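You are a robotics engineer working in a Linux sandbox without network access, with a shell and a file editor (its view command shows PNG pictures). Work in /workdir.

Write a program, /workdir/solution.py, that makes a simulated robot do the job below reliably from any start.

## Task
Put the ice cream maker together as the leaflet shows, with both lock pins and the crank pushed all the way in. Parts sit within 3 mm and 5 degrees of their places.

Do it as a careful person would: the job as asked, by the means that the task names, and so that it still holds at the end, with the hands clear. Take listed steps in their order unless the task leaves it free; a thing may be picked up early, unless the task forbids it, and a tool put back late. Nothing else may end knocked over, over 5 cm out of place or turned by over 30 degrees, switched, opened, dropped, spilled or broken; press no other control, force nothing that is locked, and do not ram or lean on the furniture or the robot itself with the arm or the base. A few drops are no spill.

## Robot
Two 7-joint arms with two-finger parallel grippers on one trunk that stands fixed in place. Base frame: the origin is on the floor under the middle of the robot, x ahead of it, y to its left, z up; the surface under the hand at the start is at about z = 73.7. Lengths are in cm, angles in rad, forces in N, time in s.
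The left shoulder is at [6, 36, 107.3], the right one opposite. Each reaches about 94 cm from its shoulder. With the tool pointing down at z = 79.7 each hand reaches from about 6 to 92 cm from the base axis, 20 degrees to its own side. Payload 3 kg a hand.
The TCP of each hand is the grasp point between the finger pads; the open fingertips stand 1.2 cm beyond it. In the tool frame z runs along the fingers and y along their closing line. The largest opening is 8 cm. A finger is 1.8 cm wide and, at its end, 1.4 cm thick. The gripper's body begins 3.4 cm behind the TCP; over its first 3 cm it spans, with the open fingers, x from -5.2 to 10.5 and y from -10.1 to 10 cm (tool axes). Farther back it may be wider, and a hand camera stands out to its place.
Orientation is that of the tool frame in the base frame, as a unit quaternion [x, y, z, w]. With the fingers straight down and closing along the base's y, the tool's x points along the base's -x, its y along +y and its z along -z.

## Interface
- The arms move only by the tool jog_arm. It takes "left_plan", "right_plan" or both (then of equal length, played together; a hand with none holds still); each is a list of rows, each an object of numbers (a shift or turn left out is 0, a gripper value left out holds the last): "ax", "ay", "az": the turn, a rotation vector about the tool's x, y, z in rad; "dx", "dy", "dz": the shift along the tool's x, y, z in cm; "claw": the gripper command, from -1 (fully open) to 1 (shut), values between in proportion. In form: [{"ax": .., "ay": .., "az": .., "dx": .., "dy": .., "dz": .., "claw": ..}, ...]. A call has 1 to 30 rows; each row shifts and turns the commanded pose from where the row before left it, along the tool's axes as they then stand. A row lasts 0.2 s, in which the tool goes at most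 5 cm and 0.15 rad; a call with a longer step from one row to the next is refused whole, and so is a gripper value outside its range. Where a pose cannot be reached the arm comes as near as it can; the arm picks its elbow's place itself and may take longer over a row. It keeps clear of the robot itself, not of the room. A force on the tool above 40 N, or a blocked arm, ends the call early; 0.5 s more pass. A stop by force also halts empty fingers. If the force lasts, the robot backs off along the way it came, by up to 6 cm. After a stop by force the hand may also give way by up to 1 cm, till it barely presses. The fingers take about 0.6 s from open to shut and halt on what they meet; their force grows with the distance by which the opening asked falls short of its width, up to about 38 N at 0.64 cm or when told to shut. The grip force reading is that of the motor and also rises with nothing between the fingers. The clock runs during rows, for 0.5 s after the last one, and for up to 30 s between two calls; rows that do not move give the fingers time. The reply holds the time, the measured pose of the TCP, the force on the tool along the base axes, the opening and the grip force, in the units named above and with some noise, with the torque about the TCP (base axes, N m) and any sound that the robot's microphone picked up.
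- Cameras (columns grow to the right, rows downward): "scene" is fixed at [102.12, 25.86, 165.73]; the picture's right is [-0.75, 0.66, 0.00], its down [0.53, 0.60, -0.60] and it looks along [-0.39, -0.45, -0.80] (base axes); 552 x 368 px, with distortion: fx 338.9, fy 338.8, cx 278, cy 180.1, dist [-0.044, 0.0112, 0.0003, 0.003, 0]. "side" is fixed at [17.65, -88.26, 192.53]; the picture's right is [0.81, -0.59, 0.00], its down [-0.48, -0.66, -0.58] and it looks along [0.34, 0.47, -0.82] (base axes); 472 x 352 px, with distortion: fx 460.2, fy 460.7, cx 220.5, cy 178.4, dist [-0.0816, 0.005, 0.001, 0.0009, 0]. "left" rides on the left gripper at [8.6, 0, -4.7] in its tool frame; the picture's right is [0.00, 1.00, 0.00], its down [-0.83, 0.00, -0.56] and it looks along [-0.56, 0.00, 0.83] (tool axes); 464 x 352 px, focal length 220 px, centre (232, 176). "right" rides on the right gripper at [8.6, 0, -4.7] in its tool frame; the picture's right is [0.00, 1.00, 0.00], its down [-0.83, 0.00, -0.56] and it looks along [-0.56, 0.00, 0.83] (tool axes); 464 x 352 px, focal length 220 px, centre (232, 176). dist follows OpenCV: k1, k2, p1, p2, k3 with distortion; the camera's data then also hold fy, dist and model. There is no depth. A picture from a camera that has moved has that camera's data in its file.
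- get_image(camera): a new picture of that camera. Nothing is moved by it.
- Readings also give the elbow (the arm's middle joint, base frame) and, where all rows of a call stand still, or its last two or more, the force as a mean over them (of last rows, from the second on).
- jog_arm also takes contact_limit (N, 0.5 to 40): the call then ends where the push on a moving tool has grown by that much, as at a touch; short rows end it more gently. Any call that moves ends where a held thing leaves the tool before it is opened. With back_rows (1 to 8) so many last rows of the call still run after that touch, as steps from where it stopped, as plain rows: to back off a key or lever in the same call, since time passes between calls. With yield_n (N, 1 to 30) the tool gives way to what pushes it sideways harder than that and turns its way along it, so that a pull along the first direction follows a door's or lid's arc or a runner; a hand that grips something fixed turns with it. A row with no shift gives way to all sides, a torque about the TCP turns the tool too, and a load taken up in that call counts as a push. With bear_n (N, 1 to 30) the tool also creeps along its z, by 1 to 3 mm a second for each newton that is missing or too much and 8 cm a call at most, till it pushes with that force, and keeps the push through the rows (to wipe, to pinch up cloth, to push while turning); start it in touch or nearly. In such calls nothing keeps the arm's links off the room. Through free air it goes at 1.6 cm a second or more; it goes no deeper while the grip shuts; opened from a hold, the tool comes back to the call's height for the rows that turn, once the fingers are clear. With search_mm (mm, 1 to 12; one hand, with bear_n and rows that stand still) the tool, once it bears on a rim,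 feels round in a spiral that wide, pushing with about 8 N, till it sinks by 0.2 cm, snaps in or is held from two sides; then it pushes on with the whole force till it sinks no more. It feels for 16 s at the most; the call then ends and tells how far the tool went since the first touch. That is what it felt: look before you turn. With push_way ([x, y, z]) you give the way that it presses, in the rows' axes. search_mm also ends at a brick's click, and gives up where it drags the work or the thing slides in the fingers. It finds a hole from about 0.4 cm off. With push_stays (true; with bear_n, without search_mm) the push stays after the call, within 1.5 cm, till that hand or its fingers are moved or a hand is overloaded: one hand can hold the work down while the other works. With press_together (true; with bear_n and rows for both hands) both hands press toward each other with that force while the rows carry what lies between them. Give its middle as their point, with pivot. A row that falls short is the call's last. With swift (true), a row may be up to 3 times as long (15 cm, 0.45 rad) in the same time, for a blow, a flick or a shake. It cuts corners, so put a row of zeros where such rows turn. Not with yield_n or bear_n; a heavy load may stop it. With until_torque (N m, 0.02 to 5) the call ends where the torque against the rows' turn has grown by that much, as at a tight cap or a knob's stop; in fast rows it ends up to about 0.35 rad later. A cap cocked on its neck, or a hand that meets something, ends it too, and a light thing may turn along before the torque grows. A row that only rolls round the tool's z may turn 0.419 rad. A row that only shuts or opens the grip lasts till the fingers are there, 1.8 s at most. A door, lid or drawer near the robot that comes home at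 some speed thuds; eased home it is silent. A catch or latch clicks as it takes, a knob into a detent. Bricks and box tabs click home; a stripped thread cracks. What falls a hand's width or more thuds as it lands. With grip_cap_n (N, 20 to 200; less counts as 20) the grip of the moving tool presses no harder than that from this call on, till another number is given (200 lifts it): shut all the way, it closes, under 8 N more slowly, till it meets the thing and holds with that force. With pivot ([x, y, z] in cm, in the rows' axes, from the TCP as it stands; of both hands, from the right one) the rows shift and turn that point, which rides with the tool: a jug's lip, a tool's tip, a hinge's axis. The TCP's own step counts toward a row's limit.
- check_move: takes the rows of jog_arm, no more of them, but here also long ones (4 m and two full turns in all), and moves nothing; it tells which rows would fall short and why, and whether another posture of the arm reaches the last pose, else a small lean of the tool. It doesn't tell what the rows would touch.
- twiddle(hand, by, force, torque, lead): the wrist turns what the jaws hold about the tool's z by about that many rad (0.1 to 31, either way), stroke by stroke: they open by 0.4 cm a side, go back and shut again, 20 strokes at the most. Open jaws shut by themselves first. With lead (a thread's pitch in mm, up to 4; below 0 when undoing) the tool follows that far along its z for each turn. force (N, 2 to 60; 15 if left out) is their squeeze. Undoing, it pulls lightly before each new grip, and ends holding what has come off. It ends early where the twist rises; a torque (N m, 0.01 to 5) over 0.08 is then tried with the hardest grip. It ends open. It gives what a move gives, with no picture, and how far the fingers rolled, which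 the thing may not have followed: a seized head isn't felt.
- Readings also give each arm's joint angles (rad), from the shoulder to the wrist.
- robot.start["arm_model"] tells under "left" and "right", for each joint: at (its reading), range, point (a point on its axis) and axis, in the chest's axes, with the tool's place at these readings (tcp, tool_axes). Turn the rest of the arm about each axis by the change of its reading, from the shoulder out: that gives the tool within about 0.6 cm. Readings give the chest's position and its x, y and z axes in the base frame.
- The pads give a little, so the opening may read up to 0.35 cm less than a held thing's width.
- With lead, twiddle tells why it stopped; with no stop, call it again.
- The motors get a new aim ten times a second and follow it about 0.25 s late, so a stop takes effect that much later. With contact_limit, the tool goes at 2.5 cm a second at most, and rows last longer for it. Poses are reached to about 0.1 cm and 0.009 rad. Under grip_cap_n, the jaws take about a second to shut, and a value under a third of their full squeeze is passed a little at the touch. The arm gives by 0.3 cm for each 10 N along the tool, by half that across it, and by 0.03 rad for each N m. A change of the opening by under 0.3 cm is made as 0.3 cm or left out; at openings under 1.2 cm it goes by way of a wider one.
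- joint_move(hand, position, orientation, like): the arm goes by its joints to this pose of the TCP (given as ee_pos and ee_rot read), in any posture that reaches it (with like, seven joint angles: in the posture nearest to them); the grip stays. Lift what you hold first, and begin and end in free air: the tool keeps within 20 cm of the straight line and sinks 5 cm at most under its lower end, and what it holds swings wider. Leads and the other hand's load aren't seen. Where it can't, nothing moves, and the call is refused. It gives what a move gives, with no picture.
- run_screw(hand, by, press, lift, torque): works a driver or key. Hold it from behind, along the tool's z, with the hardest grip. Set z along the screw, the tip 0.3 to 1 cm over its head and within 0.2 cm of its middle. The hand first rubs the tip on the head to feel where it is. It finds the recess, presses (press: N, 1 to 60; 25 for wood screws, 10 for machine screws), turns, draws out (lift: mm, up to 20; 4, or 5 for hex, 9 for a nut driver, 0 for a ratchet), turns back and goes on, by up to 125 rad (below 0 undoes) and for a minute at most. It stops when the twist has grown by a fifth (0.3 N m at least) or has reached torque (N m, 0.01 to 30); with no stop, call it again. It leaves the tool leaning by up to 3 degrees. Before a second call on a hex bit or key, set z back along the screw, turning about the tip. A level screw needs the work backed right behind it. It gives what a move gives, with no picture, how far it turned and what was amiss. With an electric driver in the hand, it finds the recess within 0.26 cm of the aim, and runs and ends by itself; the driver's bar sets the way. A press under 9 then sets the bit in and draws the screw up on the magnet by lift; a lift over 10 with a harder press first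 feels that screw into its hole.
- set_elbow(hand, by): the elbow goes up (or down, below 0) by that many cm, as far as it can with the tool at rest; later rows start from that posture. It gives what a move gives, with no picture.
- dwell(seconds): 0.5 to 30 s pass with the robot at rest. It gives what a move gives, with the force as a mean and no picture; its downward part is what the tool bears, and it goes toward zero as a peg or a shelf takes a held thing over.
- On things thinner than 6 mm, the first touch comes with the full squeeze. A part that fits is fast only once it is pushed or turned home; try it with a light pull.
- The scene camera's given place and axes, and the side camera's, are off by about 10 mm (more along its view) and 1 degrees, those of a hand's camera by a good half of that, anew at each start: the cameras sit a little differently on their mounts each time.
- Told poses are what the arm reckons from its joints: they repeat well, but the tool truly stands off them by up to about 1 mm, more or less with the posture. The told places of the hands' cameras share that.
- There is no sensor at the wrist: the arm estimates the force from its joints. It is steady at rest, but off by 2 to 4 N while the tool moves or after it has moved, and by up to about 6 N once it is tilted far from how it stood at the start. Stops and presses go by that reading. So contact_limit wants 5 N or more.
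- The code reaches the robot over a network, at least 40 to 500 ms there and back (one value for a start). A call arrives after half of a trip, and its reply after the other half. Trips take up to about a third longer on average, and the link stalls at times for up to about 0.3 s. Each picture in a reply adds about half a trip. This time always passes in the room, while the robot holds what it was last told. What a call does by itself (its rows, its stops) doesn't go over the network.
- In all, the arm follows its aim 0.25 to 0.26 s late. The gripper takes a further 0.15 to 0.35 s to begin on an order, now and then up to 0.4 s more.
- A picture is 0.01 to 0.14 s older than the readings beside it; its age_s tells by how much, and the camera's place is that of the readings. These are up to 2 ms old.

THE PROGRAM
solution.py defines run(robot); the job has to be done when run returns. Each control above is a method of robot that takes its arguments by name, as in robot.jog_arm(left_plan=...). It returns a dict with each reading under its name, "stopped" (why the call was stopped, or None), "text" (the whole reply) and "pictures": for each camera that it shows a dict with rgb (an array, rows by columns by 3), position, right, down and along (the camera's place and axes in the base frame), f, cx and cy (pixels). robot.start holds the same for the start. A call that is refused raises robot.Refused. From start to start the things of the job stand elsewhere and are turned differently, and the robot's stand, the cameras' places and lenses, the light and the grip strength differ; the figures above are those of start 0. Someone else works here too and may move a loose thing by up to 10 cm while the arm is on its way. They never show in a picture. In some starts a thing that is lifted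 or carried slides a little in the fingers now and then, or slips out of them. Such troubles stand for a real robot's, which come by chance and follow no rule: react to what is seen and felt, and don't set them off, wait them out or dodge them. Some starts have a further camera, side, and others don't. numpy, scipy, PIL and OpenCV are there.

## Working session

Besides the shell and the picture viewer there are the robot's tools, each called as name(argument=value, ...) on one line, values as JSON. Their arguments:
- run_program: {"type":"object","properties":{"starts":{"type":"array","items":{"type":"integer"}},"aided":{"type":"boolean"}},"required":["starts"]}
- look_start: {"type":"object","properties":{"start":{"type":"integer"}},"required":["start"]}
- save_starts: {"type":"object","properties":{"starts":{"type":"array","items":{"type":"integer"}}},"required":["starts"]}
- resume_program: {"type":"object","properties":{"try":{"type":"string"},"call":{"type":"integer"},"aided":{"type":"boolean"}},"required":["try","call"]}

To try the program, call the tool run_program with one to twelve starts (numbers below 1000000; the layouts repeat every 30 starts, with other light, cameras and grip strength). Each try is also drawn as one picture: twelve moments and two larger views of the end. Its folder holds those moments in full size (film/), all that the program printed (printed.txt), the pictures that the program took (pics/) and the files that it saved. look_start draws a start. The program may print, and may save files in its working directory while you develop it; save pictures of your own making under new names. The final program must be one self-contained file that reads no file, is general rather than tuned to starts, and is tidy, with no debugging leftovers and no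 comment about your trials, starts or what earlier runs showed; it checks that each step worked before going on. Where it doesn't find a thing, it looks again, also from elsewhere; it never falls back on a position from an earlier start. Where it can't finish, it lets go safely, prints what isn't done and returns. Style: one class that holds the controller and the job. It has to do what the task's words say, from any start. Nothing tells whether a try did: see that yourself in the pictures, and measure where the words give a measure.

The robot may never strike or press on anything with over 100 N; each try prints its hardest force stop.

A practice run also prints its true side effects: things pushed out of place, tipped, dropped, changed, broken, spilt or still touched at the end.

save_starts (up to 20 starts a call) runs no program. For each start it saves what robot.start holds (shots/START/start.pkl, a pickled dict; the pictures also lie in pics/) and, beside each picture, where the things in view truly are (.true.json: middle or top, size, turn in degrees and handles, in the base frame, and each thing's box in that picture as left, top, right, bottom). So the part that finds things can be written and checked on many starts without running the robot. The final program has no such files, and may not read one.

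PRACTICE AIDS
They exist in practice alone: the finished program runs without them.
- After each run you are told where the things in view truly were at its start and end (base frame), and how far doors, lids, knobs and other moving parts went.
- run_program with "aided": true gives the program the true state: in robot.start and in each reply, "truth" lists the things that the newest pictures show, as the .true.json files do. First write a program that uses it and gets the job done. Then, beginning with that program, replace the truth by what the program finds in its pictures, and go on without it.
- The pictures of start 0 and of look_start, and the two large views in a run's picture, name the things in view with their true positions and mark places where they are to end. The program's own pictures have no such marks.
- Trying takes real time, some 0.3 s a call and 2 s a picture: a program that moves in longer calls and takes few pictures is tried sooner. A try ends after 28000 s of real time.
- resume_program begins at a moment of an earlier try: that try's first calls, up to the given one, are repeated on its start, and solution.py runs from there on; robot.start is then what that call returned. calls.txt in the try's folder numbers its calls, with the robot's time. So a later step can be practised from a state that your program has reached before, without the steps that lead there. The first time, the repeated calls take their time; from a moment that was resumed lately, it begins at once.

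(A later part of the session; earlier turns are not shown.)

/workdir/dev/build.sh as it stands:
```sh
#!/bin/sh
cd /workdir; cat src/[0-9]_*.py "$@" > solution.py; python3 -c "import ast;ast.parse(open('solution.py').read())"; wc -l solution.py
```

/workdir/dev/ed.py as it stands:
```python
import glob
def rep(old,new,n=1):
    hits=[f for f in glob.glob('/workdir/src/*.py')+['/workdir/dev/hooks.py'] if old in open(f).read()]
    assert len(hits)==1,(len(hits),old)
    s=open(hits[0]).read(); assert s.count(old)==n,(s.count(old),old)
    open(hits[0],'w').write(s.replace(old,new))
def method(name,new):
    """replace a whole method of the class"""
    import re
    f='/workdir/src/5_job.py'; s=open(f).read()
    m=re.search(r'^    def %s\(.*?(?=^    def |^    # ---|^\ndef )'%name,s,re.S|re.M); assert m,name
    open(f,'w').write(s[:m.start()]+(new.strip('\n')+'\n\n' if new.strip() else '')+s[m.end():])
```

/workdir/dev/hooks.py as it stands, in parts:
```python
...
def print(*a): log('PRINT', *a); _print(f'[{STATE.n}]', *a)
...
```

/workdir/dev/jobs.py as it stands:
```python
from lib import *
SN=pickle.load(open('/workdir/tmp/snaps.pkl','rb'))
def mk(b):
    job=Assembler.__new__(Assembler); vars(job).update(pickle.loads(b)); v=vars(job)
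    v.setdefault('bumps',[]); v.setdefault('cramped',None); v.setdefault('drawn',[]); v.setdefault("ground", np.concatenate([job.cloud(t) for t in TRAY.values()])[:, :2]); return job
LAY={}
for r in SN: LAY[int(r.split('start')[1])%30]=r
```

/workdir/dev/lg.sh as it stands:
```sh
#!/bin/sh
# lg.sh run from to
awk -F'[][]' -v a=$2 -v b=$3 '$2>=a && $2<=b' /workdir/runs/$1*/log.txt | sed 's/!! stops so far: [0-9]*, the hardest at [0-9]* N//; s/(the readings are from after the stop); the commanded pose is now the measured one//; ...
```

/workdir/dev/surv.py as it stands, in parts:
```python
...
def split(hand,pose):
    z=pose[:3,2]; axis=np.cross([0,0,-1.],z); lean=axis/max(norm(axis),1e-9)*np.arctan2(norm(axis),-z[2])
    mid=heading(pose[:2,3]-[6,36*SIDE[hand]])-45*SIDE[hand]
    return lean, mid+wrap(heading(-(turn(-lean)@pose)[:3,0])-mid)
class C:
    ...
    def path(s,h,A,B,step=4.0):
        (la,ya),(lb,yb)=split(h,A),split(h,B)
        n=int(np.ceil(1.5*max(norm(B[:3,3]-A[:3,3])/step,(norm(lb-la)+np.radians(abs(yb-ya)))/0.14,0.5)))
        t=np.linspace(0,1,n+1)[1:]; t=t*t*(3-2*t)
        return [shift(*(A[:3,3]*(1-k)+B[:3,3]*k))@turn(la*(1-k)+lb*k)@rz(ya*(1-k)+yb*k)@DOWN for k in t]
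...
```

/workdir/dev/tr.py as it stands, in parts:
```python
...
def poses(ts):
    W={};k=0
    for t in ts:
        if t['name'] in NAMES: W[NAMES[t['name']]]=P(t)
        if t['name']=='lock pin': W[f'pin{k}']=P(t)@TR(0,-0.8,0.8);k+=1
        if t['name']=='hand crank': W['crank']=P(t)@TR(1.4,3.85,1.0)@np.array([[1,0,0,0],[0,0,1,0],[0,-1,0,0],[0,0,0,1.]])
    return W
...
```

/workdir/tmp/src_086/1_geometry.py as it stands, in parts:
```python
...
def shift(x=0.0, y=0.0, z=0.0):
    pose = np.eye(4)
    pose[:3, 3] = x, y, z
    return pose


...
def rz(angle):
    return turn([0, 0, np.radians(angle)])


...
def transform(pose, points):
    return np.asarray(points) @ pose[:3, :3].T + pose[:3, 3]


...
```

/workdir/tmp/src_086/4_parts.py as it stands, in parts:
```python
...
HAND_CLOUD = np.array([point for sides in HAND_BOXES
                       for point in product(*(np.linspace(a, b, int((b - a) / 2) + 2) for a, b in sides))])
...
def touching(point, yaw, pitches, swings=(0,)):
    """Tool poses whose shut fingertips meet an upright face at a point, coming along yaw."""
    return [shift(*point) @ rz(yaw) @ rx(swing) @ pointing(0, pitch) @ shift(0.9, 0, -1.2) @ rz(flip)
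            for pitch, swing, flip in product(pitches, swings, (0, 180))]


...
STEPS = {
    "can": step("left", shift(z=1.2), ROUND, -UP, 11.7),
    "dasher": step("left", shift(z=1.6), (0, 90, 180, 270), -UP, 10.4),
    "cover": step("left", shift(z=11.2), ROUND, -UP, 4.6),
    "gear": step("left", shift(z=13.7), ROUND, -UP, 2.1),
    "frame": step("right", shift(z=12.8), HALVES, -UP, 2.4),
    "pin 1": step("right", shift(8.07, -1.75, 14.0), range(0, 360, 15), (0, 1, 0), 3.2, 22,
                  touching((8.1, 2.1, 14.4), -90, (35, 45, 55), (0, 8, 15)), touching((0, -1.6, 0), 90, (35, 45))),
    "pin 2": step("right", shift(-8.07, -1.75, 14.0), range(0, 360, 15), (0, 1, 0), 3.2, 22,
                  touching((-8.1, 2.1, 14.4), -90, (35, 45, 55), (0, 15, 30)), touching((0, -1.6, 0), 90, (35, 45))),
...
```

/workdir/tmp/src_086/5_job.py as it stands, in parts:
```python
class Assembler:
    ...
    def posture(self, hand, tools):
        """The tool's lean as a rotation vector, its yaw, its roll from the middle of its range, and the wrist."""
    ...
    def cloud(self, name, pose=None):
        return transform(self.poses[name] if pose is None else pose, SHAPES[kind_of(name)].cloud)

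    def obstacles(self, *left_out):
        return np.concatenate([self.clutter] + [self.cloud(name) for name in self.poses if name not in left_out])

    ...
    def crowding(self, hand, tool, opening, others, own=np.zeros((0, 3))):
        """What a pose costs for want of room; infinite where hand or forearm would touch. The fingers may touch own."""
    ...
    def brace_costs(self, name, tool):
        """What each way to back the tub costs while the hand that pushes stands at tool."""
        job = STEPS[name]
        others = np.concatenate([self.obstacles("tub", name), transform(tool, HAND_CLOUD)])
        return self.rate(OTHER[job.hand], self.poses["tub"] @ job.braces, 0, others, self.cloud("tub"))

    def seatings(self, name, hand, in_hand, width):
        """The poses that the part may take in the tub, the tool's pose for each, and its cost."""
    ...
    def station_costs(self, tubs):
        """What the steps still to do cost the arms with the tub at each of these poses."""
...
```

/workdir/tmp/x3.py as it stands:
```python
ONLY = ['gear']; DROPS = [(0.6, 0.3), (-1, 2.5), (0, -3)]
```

```bash
cd /workdir; cat > tmp/r.py <<'E'
import sys; sys.path.insert(0,'/workdir/dev')
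from jobs import *
P,S=(45,55,62,70),(-15,-8,0,8,15,22,30)
for r in ('087_start453','087_start452','079_start441','068_start433'):
    s=SN[r]
    for n in sorted(s):
        job=mk(s[n])
        if job.held and job.held.name=='pin 1': break
    j=STEPS['pin 1']; T=job.poses['tub']; old=j.braces
    seats,tools,costs=job.seatings('pin 1','right',job.held.pose,job.held.width); t=tools[costs.argmin()]
    j.braces=touching((8.1, 2.1, 14.4), -90, P, S)
    print(r); c=job.brace_costs('pin 1',t).reshape(len(P),len(S),2)
    print(np.c_[c[...,0],c[...,1],norm(job.posture('left',T@j.braces)[3]-job.shoulders['left'],axis=1).reshape(len(P),len(S),2)[...,0]].round(1))
    others = np.concatenate([job.obstacles("tub", 'pin 1'), transform(t, HAND_CLOUD)])
    c=np.array([0.6/job.crowding('left',b,0,others,job.cloud('tub'))-0.25 for b in T@j.braces]).reshape(len(P),len(S),2); print(np.c_[c[...,0],c[...,1]].round(1))
    j.braces=old
job=mk(SN['087_start453'][270]); T=job.poses['tub']
for yaw in range(-80,1,10): print(yaw, job.station_costs(np.array([shift(*T[:3,3]+[0,1,0])@rz(yaw)])).round(1))
E
python3 tmp/r.py
```

```text
087_start453
[[ inf  inf  inf  inf  inf  inf  inf  inf  inf  inf  inf  inf  inf  inf 81.3 79.4 77.2 75.1 73.4 71.8 70.2]
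 [ inf  inf  inf  inf  inf  inf  inf  inf  inf  inf  inf  inf  inf  inf 81.6 80.  78.3 76.6 75.3 74.  72.7]
 [ inf  inf  inf  inf  inf  inf  inf  inf  inf  inf  inf  inf  inf  inf 81.7 80.5 79.1 77.7 76.6 75.6 74.5]
 [ inf  inf  inf  inf  inf  inf  inf  inf  inf  inf  inf  inf  inf  inf 81.8 80.9 79.9 79.  78.2 77.5 76.7]]
[[ 1.4  1.4  1.4  1.  -0.2 -0.2 -0.2  0.2  0.1  0.2  0.4 -0.2 -0.2 -0.2]
 [ 1.4  1.4  1.3  0.2 -0.2 -0.2 -0.2  1.4  1.4  1.3  0.2 -0.2 -0.2 -0.2]
 [ 1.4  1.4  0.7 -0.2 -0.2 -0.2 -0.2  1.4  1.4  0.7 -0.2 -0.2 -0.2 -0.2]
 [ 1.4  0.8 -0.2 -0.2 -0.2 -0.2 -0.2  1.4  0.8 -0.2 -0.2 -0.2 -0.2 -0.2]]
087_start452
[[ inf  inf  inf  inf  inf  inf  inf  inf  inf  inf  inf  inf  inf  inf 78.6 76.6 74.5 72.4 70.7 69.2 67.7]
 [ inf  inf  inf  inf  inf  inf  inf  inf  inf  inf  inf  inf  inf  inf 78.3 76.8 75.1 73.4 72.1 70.8 69.6]
 [ inf  inf  inf  inf  inf  inf  inf  inf  inf  inf  inf  inf  inf  inf 78.2 77.  75.6 74.3 73.2 72.2 71.1]
 [ inf  inf  inf  inf  inf  inf  inf  inf  inf  inf  inf  inf  inf  inf 78.1 77.2 76.2 75.3 74.5 73.8 73. ]]
[[ 1.6  1.6  1.6  1.  -0.2 -0.2 -0.2  0.2  0.1  0.2  0.4 -0.2 -0.2 -0.2]
 [ 1.7  1.7  1.3  0.2 -0.2 -0.2 -0.2  1.5  1.5  1.3  0.2 -0.2 -0.2 -0.2]
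 [ 1.7  1.6  0.7 -0.2 -0.2 -0.2 -0.2  1.7  1.6  0.7 -0.2 -0.2 -0.2 -0.2]
 [ 1.4  0.8 -0.2 -0.2 -0.2 -0.2 -0.2  1.4  0.8 -0.2 -0.2 -0.2 -0.2 -0.2]]
079_start441
[[ inf  inf  inf  inf  inf  inf  inf  inf  inf  inf  inf  inf  inf  inf 79.5 77.6 75.5 73.4 71.7 70.2 68.6]
 [ inf  inf  inf  inf  inf  inf  inf  inf  inf  inf  inf  inf  inf  inf 80.  78.4 76.7 75.1 73.7 72.4 71.2]
 [ inf  inf  inf  inf  inf  inf  inf  inf  inf  inf  inf  inf  inf  inf 80.2 79.  77.6 76.2 75.1 74.1 73.1]
 [ inf  inf  inf  inf  inf  inf  inf  inf  inf  inf  inf  inf  inf  inf 80.4 79.5 78.6 77.6 76.8 76.1 75.4]]
[[ 1.2  1.2  1.2  1.  -0.2 -0.2 -0.2  0.2  0.1  0.1  0.4 -0.2 -0.2 -0.2]
 [ 1.2  1.2  1.2  0.2 -0.2 -0.2 -0.2  1.2  1.2  1.2  0.2 -0.2 -0.2 -0.2]
 [ 1.2  1.2  0.7 -0.2 -0.2 -0.2 -0.2  1.2  1.2  0.7 -0.2 -0.2 -0.2 -0.2]
 [ 1.2  0.8 -0.2 -0.2 -0.2 -0.2 -0.2  1.2  0.8 -0.2 -0.2 -0.2 -0.2 -0.2]]
068_start433
[[ inf  inf  inf  inf  inf  inf  inf  inf  inf  inf  inf  inf  inf  inf 78.9 77.  74.8 72.8 71.1 69.5 68. ]
 [ inf  inf  inf  inf  inf  inf  inf  inf  inf  inf  inf  inf  inf  inf 79.5 77.9 76.2 74.6 73.2 71.9 70.6]
 [ inf  inf  inf  inf  inf  inf  inf  inf  inf  inf  inf  inf  inf  inf 79.8 78.5 77.1 75.8 74.7 73.7 72.6]
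 [ inf  inf  inf  inf  inf  inf  inf  inf  inf  inf  inf  inf  inf  inf 80.  79.1 78.1 77.2 76.4 75.7 74.9]]
[[ 1.5  1.5  1.5  1.  -0.2 -0.2 -0.2  0.2  0.1  0.1  0.4 -0.2 -0.2 -0.2]
 [ 1.5  1.5  1.3  0.2 -0.2 -0.2 -0.2  1.5  1.5  1.3  0.2 -0.2 -0.2 -0.2]
 [ 1.5  1.5  0.7 -0.2 -0.2 -0.2 -0.2  1.5  1.5  0.7 -0.2 -0.2 -0.2 -0.2]
 [ 1.4  0.8 -0.2 -0.2 -0.2 -0.2 -0.2  1.4  0.8 -0.2 -0.2 -0.2 -0.2 -0.2]]
-80 [[ 8.3  0.4  0.5  0.5 50.   0.   0.5  0.6  5.   0.   0.5  0.4  0.6  0. ]]
-70 [[ 1.5  0.4  0.4  0.4 50.   0.   0.5  0.5  2.3  0.   0.4  0.4  0.6  0. ]]
-60 [[ 0.   1.1  0.4  0.4 50.   0.   0.4  0.4  1.7  0.   0.4  0.4  0.6  0. ]]
-50 [[ 0.   1.2  0.4  0.4 50.   0.   0.4  0.4  1.4  0.   0.4  0.4  0.6  0. ]]
-40 [[ 0.   2.7  0.4  0.4 10.3  0.   0.4  0.4  1.3  0.   0.4  0.4  0.6  0. ]]
-30 [[ 0.  10.5  0.4  0.4  4.7  0.   0.4  0.4  1.3  0.   0.4  1.8  0.7  0. ]]
-20 [[ 0.  50.   0.4  0.4  2.1  0.   0.4  0.4  1.2  0.   0.5  7.4  0.7  0. ]]
-10 [[ 0.  50.   0.5  0.4  1.5  0.   0.4  0.4  1.2  0.   1.5 50.   0.8  0. ]]
0 [[ 0.  50.   1.1  0.6  1.3  0.   0.4  0.4  1.2  0.   4.1 50.   0.9  0. ]]
```

```bash
cd /workdir; sed -i 's/P,S=(45,55,62,70),(-15,-8,0,8,15,22,30)/P,S=(20,25,30,35),(15,20,25,30,35)/; /^job=mk/,$d' tmp/r.py; python3 tmp/r.py
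```

```text
087_start453
[[ 7.3  5.   inf  inf  inf  inf  inf  inf  inf  inf 69.6 68.1 66.7 65.4 64.3]
 [ 7.7  5.   inf  inf  inf  inf  inf  inf  inf  inf 70.2 68.8 67.4 66.2 65.1]
 [ 9.8  7.4  inf  inf  inf  inf  inf  inf  inf  inf 70.9 69.5 68.2 67.1 66. ]
 [12.5  inf  inf  inf  inf  inf  inf  inf  inf  inf 71.7 70.4 69.2 68.  67. ]]
[[ 0.   0.  -0.2 -0.2 -0.2 -0.2 -0.2 -0.2 -0.2 -0.2]
 [ 0.4  0.4 -0.2 -0.2 -0.2 -0.2 -0.2 -0.2 -0.2 -0.2]
 [ 0.5  0.1 -0.2 -0.2 -0.2 -0.2 -0.2 -0.2 -0.2 -0.2]
 [ 0.6 -0.2 -0.2 -0.2 -0.2 -0.2 -0.2 -0.2 -0.2 -0.2]]
087_start452
[[ 5.2  3.4  inf  inf  inf  inf  inf  inf  inf  inf 68.5 67.  65.7 64.5 63.5]
 [ 5.   3.3  inf  inf  inf  inf  inf  inf  inf  inf 68.8 67.4 66.1 65.  64. ]
 [ 5.7  4.7  inf  inf  inf  inf  inf  inf  inf  inf 69.2 67.8 66.6 65.5 64.5]
 [ 6.7  inf  inf  inf  inf  inf  inf  inf  inf  inf 69.6 68.4 67.2 66.1 65.2]]
[[ 0.1  0.1 -0.2 -0.2 -0.2 -0.2 -0.2 -0.2 -0.2 -0.2]
 [ 0.3  0.4 -0.2 -0.2 -0.2 -0.2 -0.2 -0.2 -0.2 -0.2]
 [ 0.5  0.1 -0.2 -0.2 -0.2 -0.2 -0.2 -0.2 -0.2 -0.2]
 [ 0.6 -0.2 -0.2 -0.2 -0.2 -0.2 -0.2 -0.2 -0.2 -0.2]]
079_start441
[[ 4.2  3.4  inf  inf  inf  inf  inf  inf  inf  inf 67.5 66.1 64.7 63.5 62.4]
 [ 4.3  2.9  inf  inf  inf  inf  inf  inf  inf  inf 68.3 66.8 65.5 64.3 63.3]
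 [ 5.5  4.6  inf  inf  inf  inf  inf  inf  inf  inf 69.  67.7 66.4 65.3 64.2]
 [ 7.3  inf  inf  inf  inf  inf  inf  inf  inf  inf 69.9 68.6 67.4 66.3 65.3]]
[[ 0.   0.  -0.2 -0.2 -0.2 -0.2 -0.2 -0.2 -0.2 -0.2]
 [ 0.3  0.4 -0.2 -0.2 -0.2 -0.2 -0.2 -0.2 -0.2 -0.2]
 [ 0.4  0.1 -0.2 -0.2 -0.2 -0.2 -0.2 -0.2 -0.2 -0.2]
 [ 0.6 -0.2 -0.2 -0.2 -0.2 -0.2 -0.2 -0.2 -0.2 -0.2]]
068_start433
[[ 3.   2.1  inf  inf  inf  inf  inf  inf  inf  inf 66.5 65.  63.7 62.4 61.3]
 [ 3.2  2.4  inf  inf  inf  inf  inf  inf  inf  inf 67.3 65.9 64.6 63.4 62.3]
 [ 4.2  3.9  inf  inf  inf  inf  inf  inf  inf  inf 68.2 66.8 65.6 64.4 63.3]
 [ 5.8  inf  inf  inf  inf  inf  inf  inf  inf  inf 69.1 67.8 66.6 65.5 64.5]]
[[ 0.1  0.3 -0.2 -0.2 -0.2 -0.2 -0.2 -0.2 -0.2 -0.2]
 [ 0.4  0.4 -0.2 -0.2 -0.2 -0.2 -0.2 -0.2 -0.2 -0.2]
 [ 0.5  0.1 -0.2 -0.2 -0.2 -0.2 -0.2 -0.2 -0.2 -0.2]
 [ 0.6 -0.2 -0.2 -0.2 -0.2 -0.2 -0.2 -0.2 -0.2 -0.2]]
```

```bash
cd /workdir; cat > tmp/e.py <<'E'
import sys; sys.path.insert(0,'dev')
from ed import *
rep('''                  touching((8.1, 2.1, 14.4), -90, (35, 45, 55), (0, 8, 15)), touching((0, -1.6, 0), 90, (35, 45))),''','''                  touching((8.1, 2.1, 14.4), -90, (35, 45, 55), (0, 8, 15))
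                  + touching((8.1, 2.1, 14.4), -90, (26,), (18,)), touching((0, -1.6, 0), 90, (35, 45))),''')
E
python3 tmp/e.py; echo "ONLY=['pin 1']" > tmp/x3.py; python3 dev/resume.py 087_start453 270 tmp/x3.py
```

```text
1761 solution.py
```

resume_program(try="087_start453", call=270, aided=true)

```text
start 453: the program ran to its end; ended at 717 s after 56 calls; force stops 0; side effects: none; picture: runs/088_start453/film.png
truly, at the start (base frame, cm): ice cream tub middle [79.1, -10.1, 82.4], turned 63.0 degrees; cream can middle [77.7, 28.5, 80.8], turned -97.0 degrees; dasher middle [75.6, 16.2, 82.5], turned -97.0 degrees; can cover middle [88.2, 25.0, 76.6], turned 173.0 degrees; drive gear middle [90.0, 14.4, 76.0], turned -97.0 degrees; gear frame middle [76.6, -48.8, 78.0], turned 94.0 degrees; lock pin middle [64.4, -27.2, 76.2], turned -104.0 degrees; lock pin middle [63.0, -33.0, 76.2], turned -104.0 degrees; hand crank middle [66.5, -38.9, 76.4], turned -104.0 degrees; gear tray middle [70.8, -37.5, 75.5], turned -104.0 degrees
truly, at the end (base frame, cm): ice cream tub middle [68.8, -2.0, 82.4], turned -38.0 degrees; cream can middle [68.8, -2.1, 81.4], turned -76.0 degrees; dasher middle [68.8, -2.2, 83.5], turned -100.0 degrees; can cover middle [68.8, -2.1, 87.2], turned 167.0 degrees; drive gear middle [68.9, -2.1, 89.1], turned -55.0 degrees; gear frame middle [68.8, -2.0, 90.5], turned -38.0 degrees; lock pin middle [74.5, -7.8, 88.8], turned -41.0 degrees; lock pin middle [63.3, -32.7, 76.2], turned -104.0 degrees; hand crank middle [66.7, -38.5, 76.4], turned -104.0 degrees
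END can [0.1 -0.1 -1. ] 0; das [0.1 -0.2 1.1] 1; cov [0.1 -0.1 4.8] 0; gea [0.1 -0.  6.7] 0; fra [-0.  0.  8.1] 0; pin [8.1 -1.1 6.4] 20; pin [14.6 -27.6 -6.2] 15; cra [20.8 -30.1 -6. ] 0
cpu 4 pics 12 done 6 MB 286
```

```bash
cd /workdir; sh dev/lg.sh 088_start453 270 330 250 | grep -v "look_at\|take_hold\|pick>" | head -48
```

```text
[270] ATTEMPT pin 1 t=605.2
[274] refit ok pin n=1 v=2 share 0.35 moved 0.05 err [ 0.07 0.22 -0.18] yaw 10.5 tilt 0.4/0
[275] grip pin 1 right [ 0. -1.5 0.62] lean [ -1. -10. 0.] roll -58 strain 0.2
[278] refit ok pin n=1 v=1 share 0.38 moved 0.04 err [ 0.1 0.23 -0.18] yaw 9.9 tilt 0.4/0
[280] refit ok pin n=2 v=1 share 0.39 moved 0.13 err [ 0.22 0.24 -0.18] yaw 8.6 tilt 0.4/0
[288] held pin n=10 v=1 share 0.32 moved 0.07 err [ 0.56 -0.12 -0.07] yaw 0.7 tilt 0.4/6 inhand [-1.36 0. 0.93] short 20.20 askew 55
[288] SEAT
[290] . r push_in>brace>park>travel>move 10 t 640.2 [ 70.41 -42.67 97.88] F [-1. -1. 0.] w 1.44 41.8 j -0.3 
[292] . l push_in>brace>set_fingers 1 t 642.3 [ 38.04 41.93 112.7 ] F [-0. -2. 0.] w 0.0 32.4 j -0.3 
[293] . l push_in>brace>travel>move 30 t 649.1 [77.16 -2.8 97.49] F [ 1. -4. -0.] w 0.0 32.4 j -0.2 
[294] . l push_in>brace>travel>move 4 t 650.7 [77.7 -3.36 92.71] F [ 0. -4. 0.] w 0.0 32.6 j -0.2 
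[295] refit ok framed tub n=1 v=1 share 0.53 moved 0.06 err [-0.01 0.03 -0.18] yaw 1.0 tilt 0.0/0 short 27.32
[296] . l push_in>brace>move 3 t 652.9 [77.34 -3.77 89.7 ] F [ 0. -3. -1.] w 0.0 32.6 j -0.2 
[297] . l push_in>brace>settle>move 2 t 654.1 [76.75 -4.53 89.69] F [-0. -2. 1.] w 0.0 32.3 j -0.2 
[298] . r push_in>aim>travel>move 30 t 660.9 [ 72.62 -15.94 92.32] F [-0. -0. 1.] w 1.44 42.8 j 0.1 
[299] held pin n=10 v=1 share 0.44 moved 0.24 err [ 0.06 0.04 -0. ] yaw 0.6 tilt 15.9/16 inhand [-1.37 0.01 0.99] short 4.68 askew 3
[300] . r push_in>aim>move 3 t 662.9 [ 66.68 -10.98 94.2 ] F [-1. -1. 0.] w 1.44 41.8 j 0.1 
[301] held pin n=10 v=1 share 0.38 moved 0.05 err [-0.1 -0.1 -0.04] yaw -0.2 tilt 15.0/14 inhand [-1.3 0.01 0.91] short 4.75 askew 1
[301] refit ok framed tub n=1 v=2 share 0.35 moved 0.06 err [-0. 0. -0.12] yaw -0.2 tilt 0.0/0 short 4.65
[302] . r push_in>aim>move 5 t 665.8 [ 69.96 -13.02 89.26] F [-1. -1. -1.] w 1.44 42.3 j 0.1 
[303] held pin n=10 v=1 share 0.46 moved 0.24 err [ 0.01 -0.04 -0.02] yaw -0.5 tilt 14.8/14 inhand [-1.26 0.01 0.95] short 4.04 askew 0
[304] . r push_in>aim>settle>move 1 t 667.4 [ 70.07 -12.76 89.25] F [-2. -0. -0.] w 1.44 42.1 j 0.1 
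[305] . r push_in>aim>settle 1 t 668.4 [ 70.17 -12.73 89.24] F [-2. 1. -0.] w 1.44 42.0 j 0.1 
[306] . r push_in>start_in>settle>move 1 t 669.4 [ 70.16 -12.73 89.26] F [-2. 1. -0.] w 1.44 42.3 j 0.1 Fo [-2. -3. 0.] [76.74, -4.51, 89.67] 
[307] . r push_in>start_in>feel 30 t 676.2 [ 71.96 -10.73 89.19] F [-4. -3. 2.] w 1.44 41.7 j 0.1 {'cl': 22} Fo [-2. -2. 1.] [76.73, -4.52, 89.68] 
[308] held pin n=10 v=1 share 0.37 moved 0.20 err [ 0.06 -0.02 -0.07] yaw -0.4 tilt 15.1/15 inhand [-1.24 -0.01 0.94] short 1.02 askew 0
[309] . l push_in>push_home>push_on>feel 1 t 677.8 [76.73 -4.52 89.68] F [-2. -2. 1.] w 0.0 32.0 j -0.2 {'cl': 20} Fo [-4. -3. 2.] [71.96, -10.72, 89.19] 
[310] . r push_in>push_home>push_on>feel 7 t 680.0 [72.62 -9.95 89.15] F [-3. -4. 0.] w 1.44 41.5 j 0.1 {'cl': 27.16481019281035} Fo [-2. -2. 1.] [76.73, -4.51, 89.68] 
[311] . r push_in>push_home>push_on>feel 25 t 682.7 [73.19 -9.53 89.21] F [ 1. -2. -1.] w 1.44 42.0 j 0.2 {'cl': 12} Fo [ 0. -2. 2.] [77.0, -4.14, 89.73] !! stopped in row 10 (right hand): the force on the tool changed by as much as was asked; the co
[312] . r push_in>push_home>push_on>feel 1 t 683.8 [73.17 -9.54 89.21] F [ 2. -3. -1.] w 1.44 42.3 j 0.2 {'cl': 20} Fo [-0. -2. 2.] [76.99, -4.15, 89.72] 
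[313] . l push_in>unbrace>move 4 t 685.4 [77.95 -2.99 89.68] F [-1. -4. -1.] w 0.0 32.2 j -0.2 Fo [ 1. -3. -1.] [73.16, -9.55, 89.22] 
[313] release short -0.65
[314] . r push_in>release>set_fingers 1 t 687.2 [73.16 -9.55 89.21] F [-2. -0. -0.] w 2.45 0.1 j 0.2 Fo [-1. -4. -1.] [77.93, -3.01, 89.69] 
[315] . r push_in>release>move 5 t 689.0 [ 72.44 -11.55 92.87] F [-0. -1. -0.] w 2.45 0.1 j 0.2 Fo [-1. -4. -1.] [77.93, -3.02, 89.69] 
[321] refit ok framed tub n=1 v=2 share 0.40 moved 0.27 err [-0.03 -0.07 -0.1 ] yaw -0.4 tilt 0.0/0
[321] refit ok pin n=7 v=2 share 0.51 moved 0.60 err [-0.03 0.06 -0.08] yaw 2.0 tilt 0.3/20
[321] INSPECT pin 1 True [-0.05 0.08 0.63] [-0.09 0.05 0. ]
[323] . l work>withdraw>recover>move 1 t 711.3 [ 38.06 42.02 112.56] F [ 0. -4. -1.] w 0.0 32.6 j -0.3 
[324] . r work>withdraw>recover>move 1 t 712.3 [ 69.95 -6.64 101.64] F [-1. 1. 0.] w 2.45 0.1 j 0.1 
[325] . r withdraw>recover>park>travel>move 18 t 716.7 [ 38.01 -42.04 112.65] F [0. 1. 0.] w 2.45 0.2 j -0.2 
```

```bash
cd /workdir; sh dev/build.sh; awk 'length>120{print FILENAME": "FNR}' solution.py; python3 -m pyflakes solution.py 2>/dev/null; python3 -c "import solution"; grep -n "truth\|pickle\|open(" solution.py; rm -rf tmp/src_089; cp -r src tmp/src_089; cp solution.py tmp/solution_089.py; md5sum solution.py; sed -n 1,30p solution.py
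```

```text
1662 solution.py
2e478c9954b59af42b4c4b8e6fc866c4  solution.py
"""Puts the hand-cranked ice cream maker together with two arms and their hand cameras.

The hand cameras are calibrated first, and every thing is found by fitting the edges of its model to their pictures.
The tub is slid to where both arms reach it. Then can, dasher, cover, gear and frame are lowered in, and both pins and
the crank are pushed to their stops while the other hand backs the tub. Each step is inspected, and repeated if need be.

Lengths are in cm, angles in degrees unless they are rotation vectors, and poses are 4 x 4 matrices.
"""
from contextlib import suppress
from itertools import combinations, islice, product
from types import SimpleNamespace

import cv2
import numpy as np
from numpy.linalg import inv, norm
from scipy.cluster.hierarchy import fclusterdata
from scipy.ndimage import gaussian_filter1d, maximum_filter
from scipy.optimize import least_squares
from scipy.spatial import ConvexHull, cKDTree
from scipy.spatial.transform import Rotation


# ---------------------------------------------------------------- poses

def shift(x=0.0, y=0.0, z=0.0):
    pose = np.eye(4)
    pose[:3, 3] = x, y, z
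    return pose
```

run_program(starts=[1026,1027,1028,1029,1030,1031,1032,1033])

```text
start 1026: the program ran to its end; ended at 800 s after 406 calls; force stops 0; side effects: none; picture: runs/089_start1026/film.png
truly, at the start (base frame, cm): ice cream tub middle [76.8, 13.8, 81.5], turned -116.0 degrees; cream can middle [63.6, 43.9, 79.9], turned 123.0 degrees; dasher middle [67.2, 34.9, 81.6], turned -70.0 degrees; can cover middle [72.9, 51.7, 75.7], turned -77.0 degrees; drive gear middle [80.8, 39.9, 75.1], turned -70.0 degrees; gear frame middle [83.5, -23.1, 77.4], turned 71.0 degrees; lock pin middle [66.7, -11.1, 75.3], turned -92.0 degrees; lock pin middle [66.4, -17.1, 75.3], turned -92.0 degrees; hand crank middle [71.1, -22.1, 75.5], turned -92.0 degrees; gear tray middle [75.0, -19.9, 74.6], turned -92.0 degrees; can tray middle [72.0, 43.6, 75.3], turned -70.0 degrees
truly, at the end (base frame, cm): ice cream tub middle [63.0, 11.6, 81.5], turned -55.0 degrees; cream can middle [63.0, 11.6, 80.5], turned 131.0 degrees; dasher middle [63.0, 11.6, 82.6], turned -55.0 degrees; can cover middle [63.0, 11.6, 86.3], turned -97.0 degrees; drive gear middle [63.1, 11.6, 88.2], turned -90.0 degrees; gear frame middle [63.0, 11.7, 89.6], turned -55.0 degrees; lock pin middle [66.9, 4.6, 87.9], turned -55.0 degrees; lock pin middle [57.6, 17.8, 87.9], turned -55.0 degrees; hand crank middle [68.5, 4.0, 87.2], turned -54.0 degrees

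start 1027: the program ran to its end; ended at 876 s after 413 calls; force stops 0; side effects: none; picture: runs/089_start1027/film.png
truly, at the start (base frame, cm): ice cream tub middle [79.8, 14.1, 81.1], turned -42.0 degrees; cream can middle [65.2, 48.8, 79.5], turned 55.0 degrees; dasher middle [68.9, 35.9, 81.2], turned -82.0 degrees; can cover middle [83.5, 49.4, 75.3], turned -46.0 degrees; drive gear middle [83.2, 37.9, 74.7], turned -82.0 degrees; gear frame middle [81.5, -18.9, 77.0], turned -61.0 degrees; lock pin middle [63.6, -10.7, 74.9], turned -82.0 degrees; lock pin middle [64.4, -16.6, 74.9], turned -82.0 degrees; hand crank middle [69.9, -20.7, 75.1], turned -82.0 degrees; gear tray middle [73.4, -17.9, 74.2], turned -82.0 degrees; can tray middle [75.4, 43.4, 74.9], turned -82.0 degrees
truly, at the end (base frame, cm): ice cream tub middle [63.5, 11.8, 81.1], turned -47.0 degrees; cream can middle [63.4, 11.8, 80.1], turned 39.0 degrees; dasher middle [63.4, 11.8, 82.2], turned -138.0 degrees; can cover middle [63.4, 11.8, 85.9], turned -60.0 degrees; drive gear middle [63.5, 11.8, 87.8], turned -120.0 degrees; gear frame middle [63.5, 11.9, 89.2], turned -47.0 degrees; lock pin middle [68.3, 5.4, 87.4], turned -47.0 degrees; lock pin middle [57.2, 17.2, 87.5], turned -47.0 degrees; hand crank middle [70.0, 5.0, 86.7], turned -47.0 degrees

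start 1028: the program ran to its end; ended at 1070 s after 460 calls; force stops 0; side effects: none; picture: runs/089_start1028/film.png
truly, at the start (base frame, cm): ice cream tub middle [77.0, 20.2, 82.5], turned 69.0 degrees; cream can middle [63.7, 57.5, 80.9], turned -97.0 degrees; dasher middle [61.6, 45.1, 82.6], turned -97.0 degrees; can cover middle [80.0, 55.4, 76.8], turned 31.0 degrees; drive gear middle [76.0, 43.3, 76.1], turned -97.0 degrees; gear frame middle [83.3, -11.9, 78.4], turned -92.0 degrees; lock pin middle [66.4, -2.9, 76.3], turned -92.0 degrees; lock pin middle [66.2, -8.9, 76.3], turned -92.0 degrees; hand crank middle [70.9, -13.8, 76.5], turned -92.0 degrees; can tray middle [69.9, 50.6, 76.4], turned -97.0 degrees; gear tray middle [74.8, -11.6, 75.7], turned -92.0 degrees
truly, at the end (base frame, cm): ice cream tub middle [62.7, 16.6, 82.5], turned -40.0 degrees; cream can middle [62.8, 16.7, 81.5], turned -83.0 degrees; dasher middle [62.8, 16.7, 83.6], turned -131.0 degrees; can cover middle [62.7, 16.8, 87.4], turned -65.0 degrees; drive gear middle [62.7, 16.7, 89.2], turned -162.0 degrees; gear frame middle [62.7, 16.7, 90.6], turned -40.0 degrees; lock pin middle [68.3, 10.7, 88.9], turned -41.0 degrees; lock pin middle [56.0, 21.2, 88.9], turned -40.0 degrees; hand crank middle [69.9, 10.5, 88.2], turned -40.0 degrees
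gear: the gear is no longer where it was
frame: the frame does not go in

start 1029: the program ran to its end; ended at 824 s after 414 calls; force stops 0; side effects: none; picture: runs/089_start1029/film.png
truly, at the start (base frame, cm): ice cream tub middle [78.0, 4.8, 81.7], turned 100.0 degrees; cream can middle [69.8, 37.3, 80.1], turned 108.0 degrees; dasher middle [71.6, 26.7, 81.8], turned -85.0 degrees; can cover middle [83.4, 42.6, 76.0], turned -9.0 degrees; drive gear middle [86.0, 28.1, 75.3], turned -85.0 degrees; gear frame middle [84.8, -25.0, 77.6], turned -75.0 degrees; lock pin middle [65.9, -21.2, 75.5], turned -75.0 degrees; lock pin middle [67.5, -27.0, 75.5], turned -75.0 degrees; hand crank middle [73.4, -30.4, 75.7], turned -75.0 degrees; can tray middle [78.4, 33.9, 75.5], turned -85.0 degrees; gear tray middle [76.6, -27.2, 74.9], turned -75.0 degrees
truly, at the end (base frame, cm): ice cream tub middle [66.6, 0.4, 81.7], turned -38.0 degrees; cream can middle [66.6, 0.5, 80.7], turned 131.0 degrees; dasher middle [66.6, 0.5, 82.8], turned -128.0 degrees; can cover middle [66.6, 0.5, 86.6], turned -78.0 degrees; drive gear middle [66.6, 0.4, 88.4], turned 176.0 degrees; gear frame middle [66.6, 0.5, 89.8], turned -38.0 degrees; lock pin middle [72.5, -5.3, 88.1], turned -39.0 degrees; lock pin middle [59.7, 4.7, 88.1], turned -37.0 degrees; hand crank middle [74.1, -5.5, 87.4], turned -38.0 degrees
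can: the tub is no longer where it was

start 1030: the program ran to its end; ended at 813 s after 409 calls; force stops 0; side effects: none; picture: runs/089_start1030/film.png
truly, at the start (base frame, cm): ice cream tub middle [79.3, 14.1, 81.4], turned 26.0 degrees; cream can middle [66.7, 47.5, 79.8], turned 8.0 degrees; dasher middle [67.7, 37.6, 81.5], turned -84.0 degrees; can cover middle [81.3, 48.9, 75.7], turned 142.0 degrees; drive gear middle [82.1, 39.2, 75.0], turned -84.0 degrees; gear frame middle [83.6, -18.9, 77.3], turned 107.0 degrees; lock pin middle [63.6, -13.0, 75.2], turned -78.0 degrees; lock pin middle [64.8, -18.8, 75.2], turned -78.0 degrees; hand crank middle [70.5, -22.6, 75.4], turned -78.0 degrees; can tray middle [74.4, 44.9, 75.3], turned -84.0 degrees; gear tray middle [73.8, -19.5, 74.6], turned -78.0 degrees
truly, at the end (base frame, cm): ice cream tub middle [63.9, 7.4, 81.4], turned -50.0 degrees; cream can middle [63.9, 7.4, 80.4], turned 17.0 degrees; dasher middle [63.9, 7.4, 82.5], turned -140.0 degrees; can cover middle [63.9, 7.3, 86.3], turned 32.0 degrees; drive gear middle [63.9, 7.3, 88.1], turned -104.0 degrees; gear frame middle [63.9, 7.5, 89.5], turned -50.0 degrees; lock pin middle [68.4, 0.7, 87.8], turned -49.0 degrees; lock pin middle [57.9, 13.0, 87.8], turned -50.0 degrees; hand crank middle [70.1, 0.3, 87.1], turned -49.0 degrees

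start 1031: the program ran to its end; ended at 1072 s after 503 calls; force stops 0; side effects: none; picture: runs/089_start1031/film.png
truly, at the start (base frame, cm): ice cream tub middle [77.6, 18.4, 81.0], turned -144.0 degrees; cream can middle [59.2, 53.8, 79.4], turned -8.0 degrees; dasher middle [63.6, 40.7, 81.1], turned -79.0 degrees; can cover middle [76.7, 56.8, 75.2], turned 83.0 degrees; drive gear middle [77.9, 43.4, 74.6], turned -79.0 degrees; gear frame middle [90.1, -16.5, 76.6], turned 163.0 degrees; lock pin middle [65.7, -6.4, 74.8], turned -71.0 degrees; lock pin middle [67.6, -12.1, 74.8], turned -71.0 degrees; hand crank middle [73.8, -15.1, 75.0], turned -71.0 degrees; gear tray middle [76.7, -11.7, 74.1], turned -71.0 degrees; can tray middle [69.8, 48.5, 74.8], turned -79.0 degrees
truly, at the end (base frame, cm): ice cream tub middle [63.5, 13.8, 81.0], turned -51.0 degrees; cream can middle [63.4, 13.8, 80.0], turned -28.0 degrees; dasher middle [63.4, 13.8, 82.1], turned -141.0 degrees; can cover middle [63.4, 13.9, 85.8], turned 59.0 degrees; drive gear middle [63.5, 13.8, 87.7], turned -70.0 degrees; gear frame middle [63.5, 13.9, 89.1], turned -51.0 degrees; lock pin middle [67.9, 7.0, 87.3], turned -52.0 degrees; lock pin middle [57.7, 19.6, 87.3], turned -50.0 degrees; hand crank middle [69.4, 6.5, 86.6], turned -51.0 degrees
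gear: the left arm was stopped: stopped in row 5 (left hand): the held thing left the tool; the commanded pose is now the measured one
frame: the frame does not go in

start 1032: the program ran to its end; ended at 807 s after 416 calls; force stops 0; side effects: none; picture: runs/089_start1032/film.png
truly, at the start (base frame, cm): ice cream tub middle [78.7, 9.9, 82.0], turned -104.0 degrees; cream can middle [61.0, 43.7, 80.4], turned 8.0 degrees; dasher middle [68.9, 31.7, 82.1], turned -68.0 degrees; can cover middle [75.0, 48.8, 76.2], turned -49.0 degrees; drive gear middle [82.4, 37.0, 75.6], turned -68.0 degrees; gear frame middle [85.9, -22.8, 77.9], turned -89.0 degrees; lock pin middle [68.5, -14.6, 75.8], turned -89.0 degrees; lock pin middle [68.6, -20.6, 75.8], turned -89.0 degrees; hand crank middle [73.6, -25.3, 76.0], turned -89.0 degrees; can tray middle [73.5, 40.5, 75.8], turned -68.0 degrees; gear tray middle [77.4, -23.0, 75.1], turned -89.0 degrees
truly, at the end (base frame, cm): ice cream tub middle [64.6, 6.7, 82.0], turned -67.0 degrees; cream can middle [64.6, 6.7, 81.0], turned -27.0 degrees; dasher middle [64.6, 6.6, 83.1], turned -68.0 degrees; can cover middle [64.6, 6.6, 86.8], turned -26.0 degrees; drive gear middle [64.6, 6.6, 88.7], turned -135.0 degrees; gear frame middle [64.6, 6.7, 90.1], turned -67.0 degrees; lock pin middle [66.8, -1.1, 88.4], turned -67.0 degrees; lock pin middle [60.6, 13.8, 88.4], turned -67.0 degrees; hand crank middle [68.2, -2.0, 87.7], turned -68.0 degrees
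frame: the frame does not go in

start 1033: the program ran to its end; ended at 854 s after 432 calls; force stops 0; side effects: none; picture: runs/089_start1033/film.png
truly, at the start (base frame, cm): ice cream tub middle [79.6, -0.3, 82.1], turned -129.0 degrees; cream can middle [68.4, 38.3, 80.5], turned 117.0 degrees; dasher middle [70.2, 26.5, 82.2], turned -95.0 degrees; can cover middle [82.2, 37.0, 76.4], turned 117.0 degrees; drive gear middle [84.6, 25.2, 75.7], turned -95.0 degrees; gear frame middle [85.3, -40.9, 77.7], turned -84.0 degrees; lock pin middle [67.0, -23.2, 75.9], turned -89.0 degrees; lock pin middle [67.1, -29.2, 75.9], turned -89.0 degrees; hand crank middle [72.0, -33.9, 76.1], turned -89.0 degrees; gear tray middle [75.8, -31.6, 75.3], turned -89.0 degrees; can tray middle [78.2, 32.3, 75.9], turned -95.0 degrees
truly, at the end (base frame, cm): ice cream tub middle [67.8, 1.5, 82.1], turned -40.0 degrees; cream can middle [67.8, 1.5, 81.1], turned 109.0 degrees; dasher middle [67.8, 1.5, 83.2], turned -131.0 degrees; can cover middle [67.8, 1.4, 87.0], turned 77.0 degrees; drive gear middle [67.8, 1.4, 88.8], turned -166.0 degrees; gear frame middle [67.7, 1.5, 90.2], turned -40.0 degrees; lock pin middle [73.3, -4.5, 88.5], turned -41.0 degrees; lock pin middle [60.9, 6.0, 88.5], turned -40.0 degrees; hand crank middle [74.9, -4.8, 87.8], turned -40.0 degrees
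```

```bash
cd /workdir; cat > dev/meas.py <<'E'
# rows: start, tub x y z yaw, pin1 xyz, pin2 xyz, crank xyz
import sys,numpy as np
for l in sys.stdin:
    v=list(map(float,l.split())); t=np.array(v[1:4]); a=np.radians(v[4]); R=np.array([[np.cos(a),np.sin(a),0],[-np.sin(a),np.cos(a),0],[0,0,1]])
    e=(np.reshape(v[5:],(3,3))-t)@R.T-[[8.1,-0.9,6.4],[-8.1,-0.9,6.4],[9.42,0,5.7]]
    print(int(v[0]),np.linalg.norm(e,axis=1).round(2))
E
python3 dev/meas.py <<'E'
1026 63.0 11.6 81.5 -55 66.9 4.6 87.9 57.6 17.8 87.9 68.5 4.0 87.2
1027 63.5 11.8 81.1 -47 68.3 5.4 87.4 57.2 17.2 87.5 70.0 5.0 86.7
1028 62.7 16.6 82.5 -40 68.3 10.7 88.9 56.0 21.2 88.9 69.9 10.5 88.2
1029 66.6 0.4 81.7 -38 72.5 -5.3 88.1 59.7 4.7 88.1 74.1 -5.5 87.4
1030 63.9 7.4 81.4 -50 68.4 0.7 87.8 57.9 13.0 87.8 70.1 0.3 87.1
1031 63.5 13.8 81.0 -51 67.9 7.0 87.3 57.7 19.6 87.3 69.4 6.5 86.6
1032 64.6 6.7 82.0 -67 66.8 -1.1 88.4 60.6 13.8 88.4 68.2 -2.0 87.7
1033 67.8 1.5 82.1 -40 73.3 -4.5 88.5 60.9 6.0 88.5 74.9 -4.8 87.8
E
grep -l "frame does not go in" runs/0[4-9]*/printed.txt; for r in runs/0{4[2-6],65,68,79,82,86,87}*/; do awk -v r=$r '/ATTEMPT/{p=$3} p=="frame" && /feel_round/{print r, $1}' $r/log.txt; done; for s in 1028 1031 1032; do ls runs/089_start$s/pics/*right.png | sed 's/.*\///; s/_right.png//' | head -50 | tr '\n' ' '; echo; done
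```

```text
1026 [0.15 0.08 0.15]
1027 [0.18 0.15 0.15]
1028 [0.03 0.12 0.05]
1029 [0.07 0.04 0.13]
1030 [0.09 0.11 0.19]
1031 [0.12 0.12 0.11]
1032 [0.14 0.01 0.09]
1033 [0.16 0.12 0.27]
runs/040_start273/printed.txt
runs/041_start310/printed.txt
runs/042_start350/printed.txt
runs/087_start456/printed.txt
runs/089_start1028/printed.txt
runs/089_start1031/printed.txt
runs/089_start1032/printed.txt
runs/042_start311/ [272]
runs/042_start320/ [331]
runs/042_start331/ [249]
runs/042_start347/ [256]
runs/042_start350/ [282]
runs/042_start350/ [304]
runs/043_start354/ [256]
runs/043_start357/ [240]
runs/043_start358/ [246]
runs/044_start362/ [246]
runs/044_start363/ [272]
runs/044_start367/ [217]
runs/045_start369/ [315]
runs/045_start376/ [243]
runs/046_start383/ [218]
runs/046_start392/ [240]
runs/046_start398/ [277]
runs/046_start405/ [300]
runs/046_start410/ [299]
runs/046_start416/ [219]
runs/065_start420/ [240]
runs/065_start422/ [219]
runs/065_start424/ [234]
runs/065_start425/ [242]
runs/068_start428/ [213]
runs/068_start429/ [232]
runs/068_start431/ [256]
runs/068_start432/ [223]
runs/079_start437/ [234]
runs/079_start441/ [211]
runs/079_start442/ [276]
runs/082_start1021/ [248]
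runs/086_start446/ [260]
runs/086_start449/ [221]
runs/087_start452/ [224]
runs/087_start454/ [271]
runs/087_start455/ [245]
runs/087_start456/ [220]
runs/087_start456/ [277]
runs/087_start457/ [215]
runs/087_start459/ [287]
000 025 028 031 034 036 039 041 250 252 256 258 265 268 270 272 289 291 294 303 305 308 310 314 316 322 334 336 338 345 356 358 361 363 367 369 377 390 392 394 400 412 414 416 418 422 425 432 441 443 
000 025 028 031 034 036 039 041 250 252 256 258 266 269 280 282 284 286 291 293 299 304 306 308 328 330 332 342 344 346 348 352 354 363 376 378 380 385 396 398 400 403 407 409 416 430 432 434 439 451 
000 025 028 030 033 035 038 040 224 226 231 233 239 242 244 247 267 269 271 281 283 285 287 292 294 300 312 314 316 322 334 336 338 341 345 347 353 365 367 369 373 385 387 389 391 396 398 404 414 416 
```

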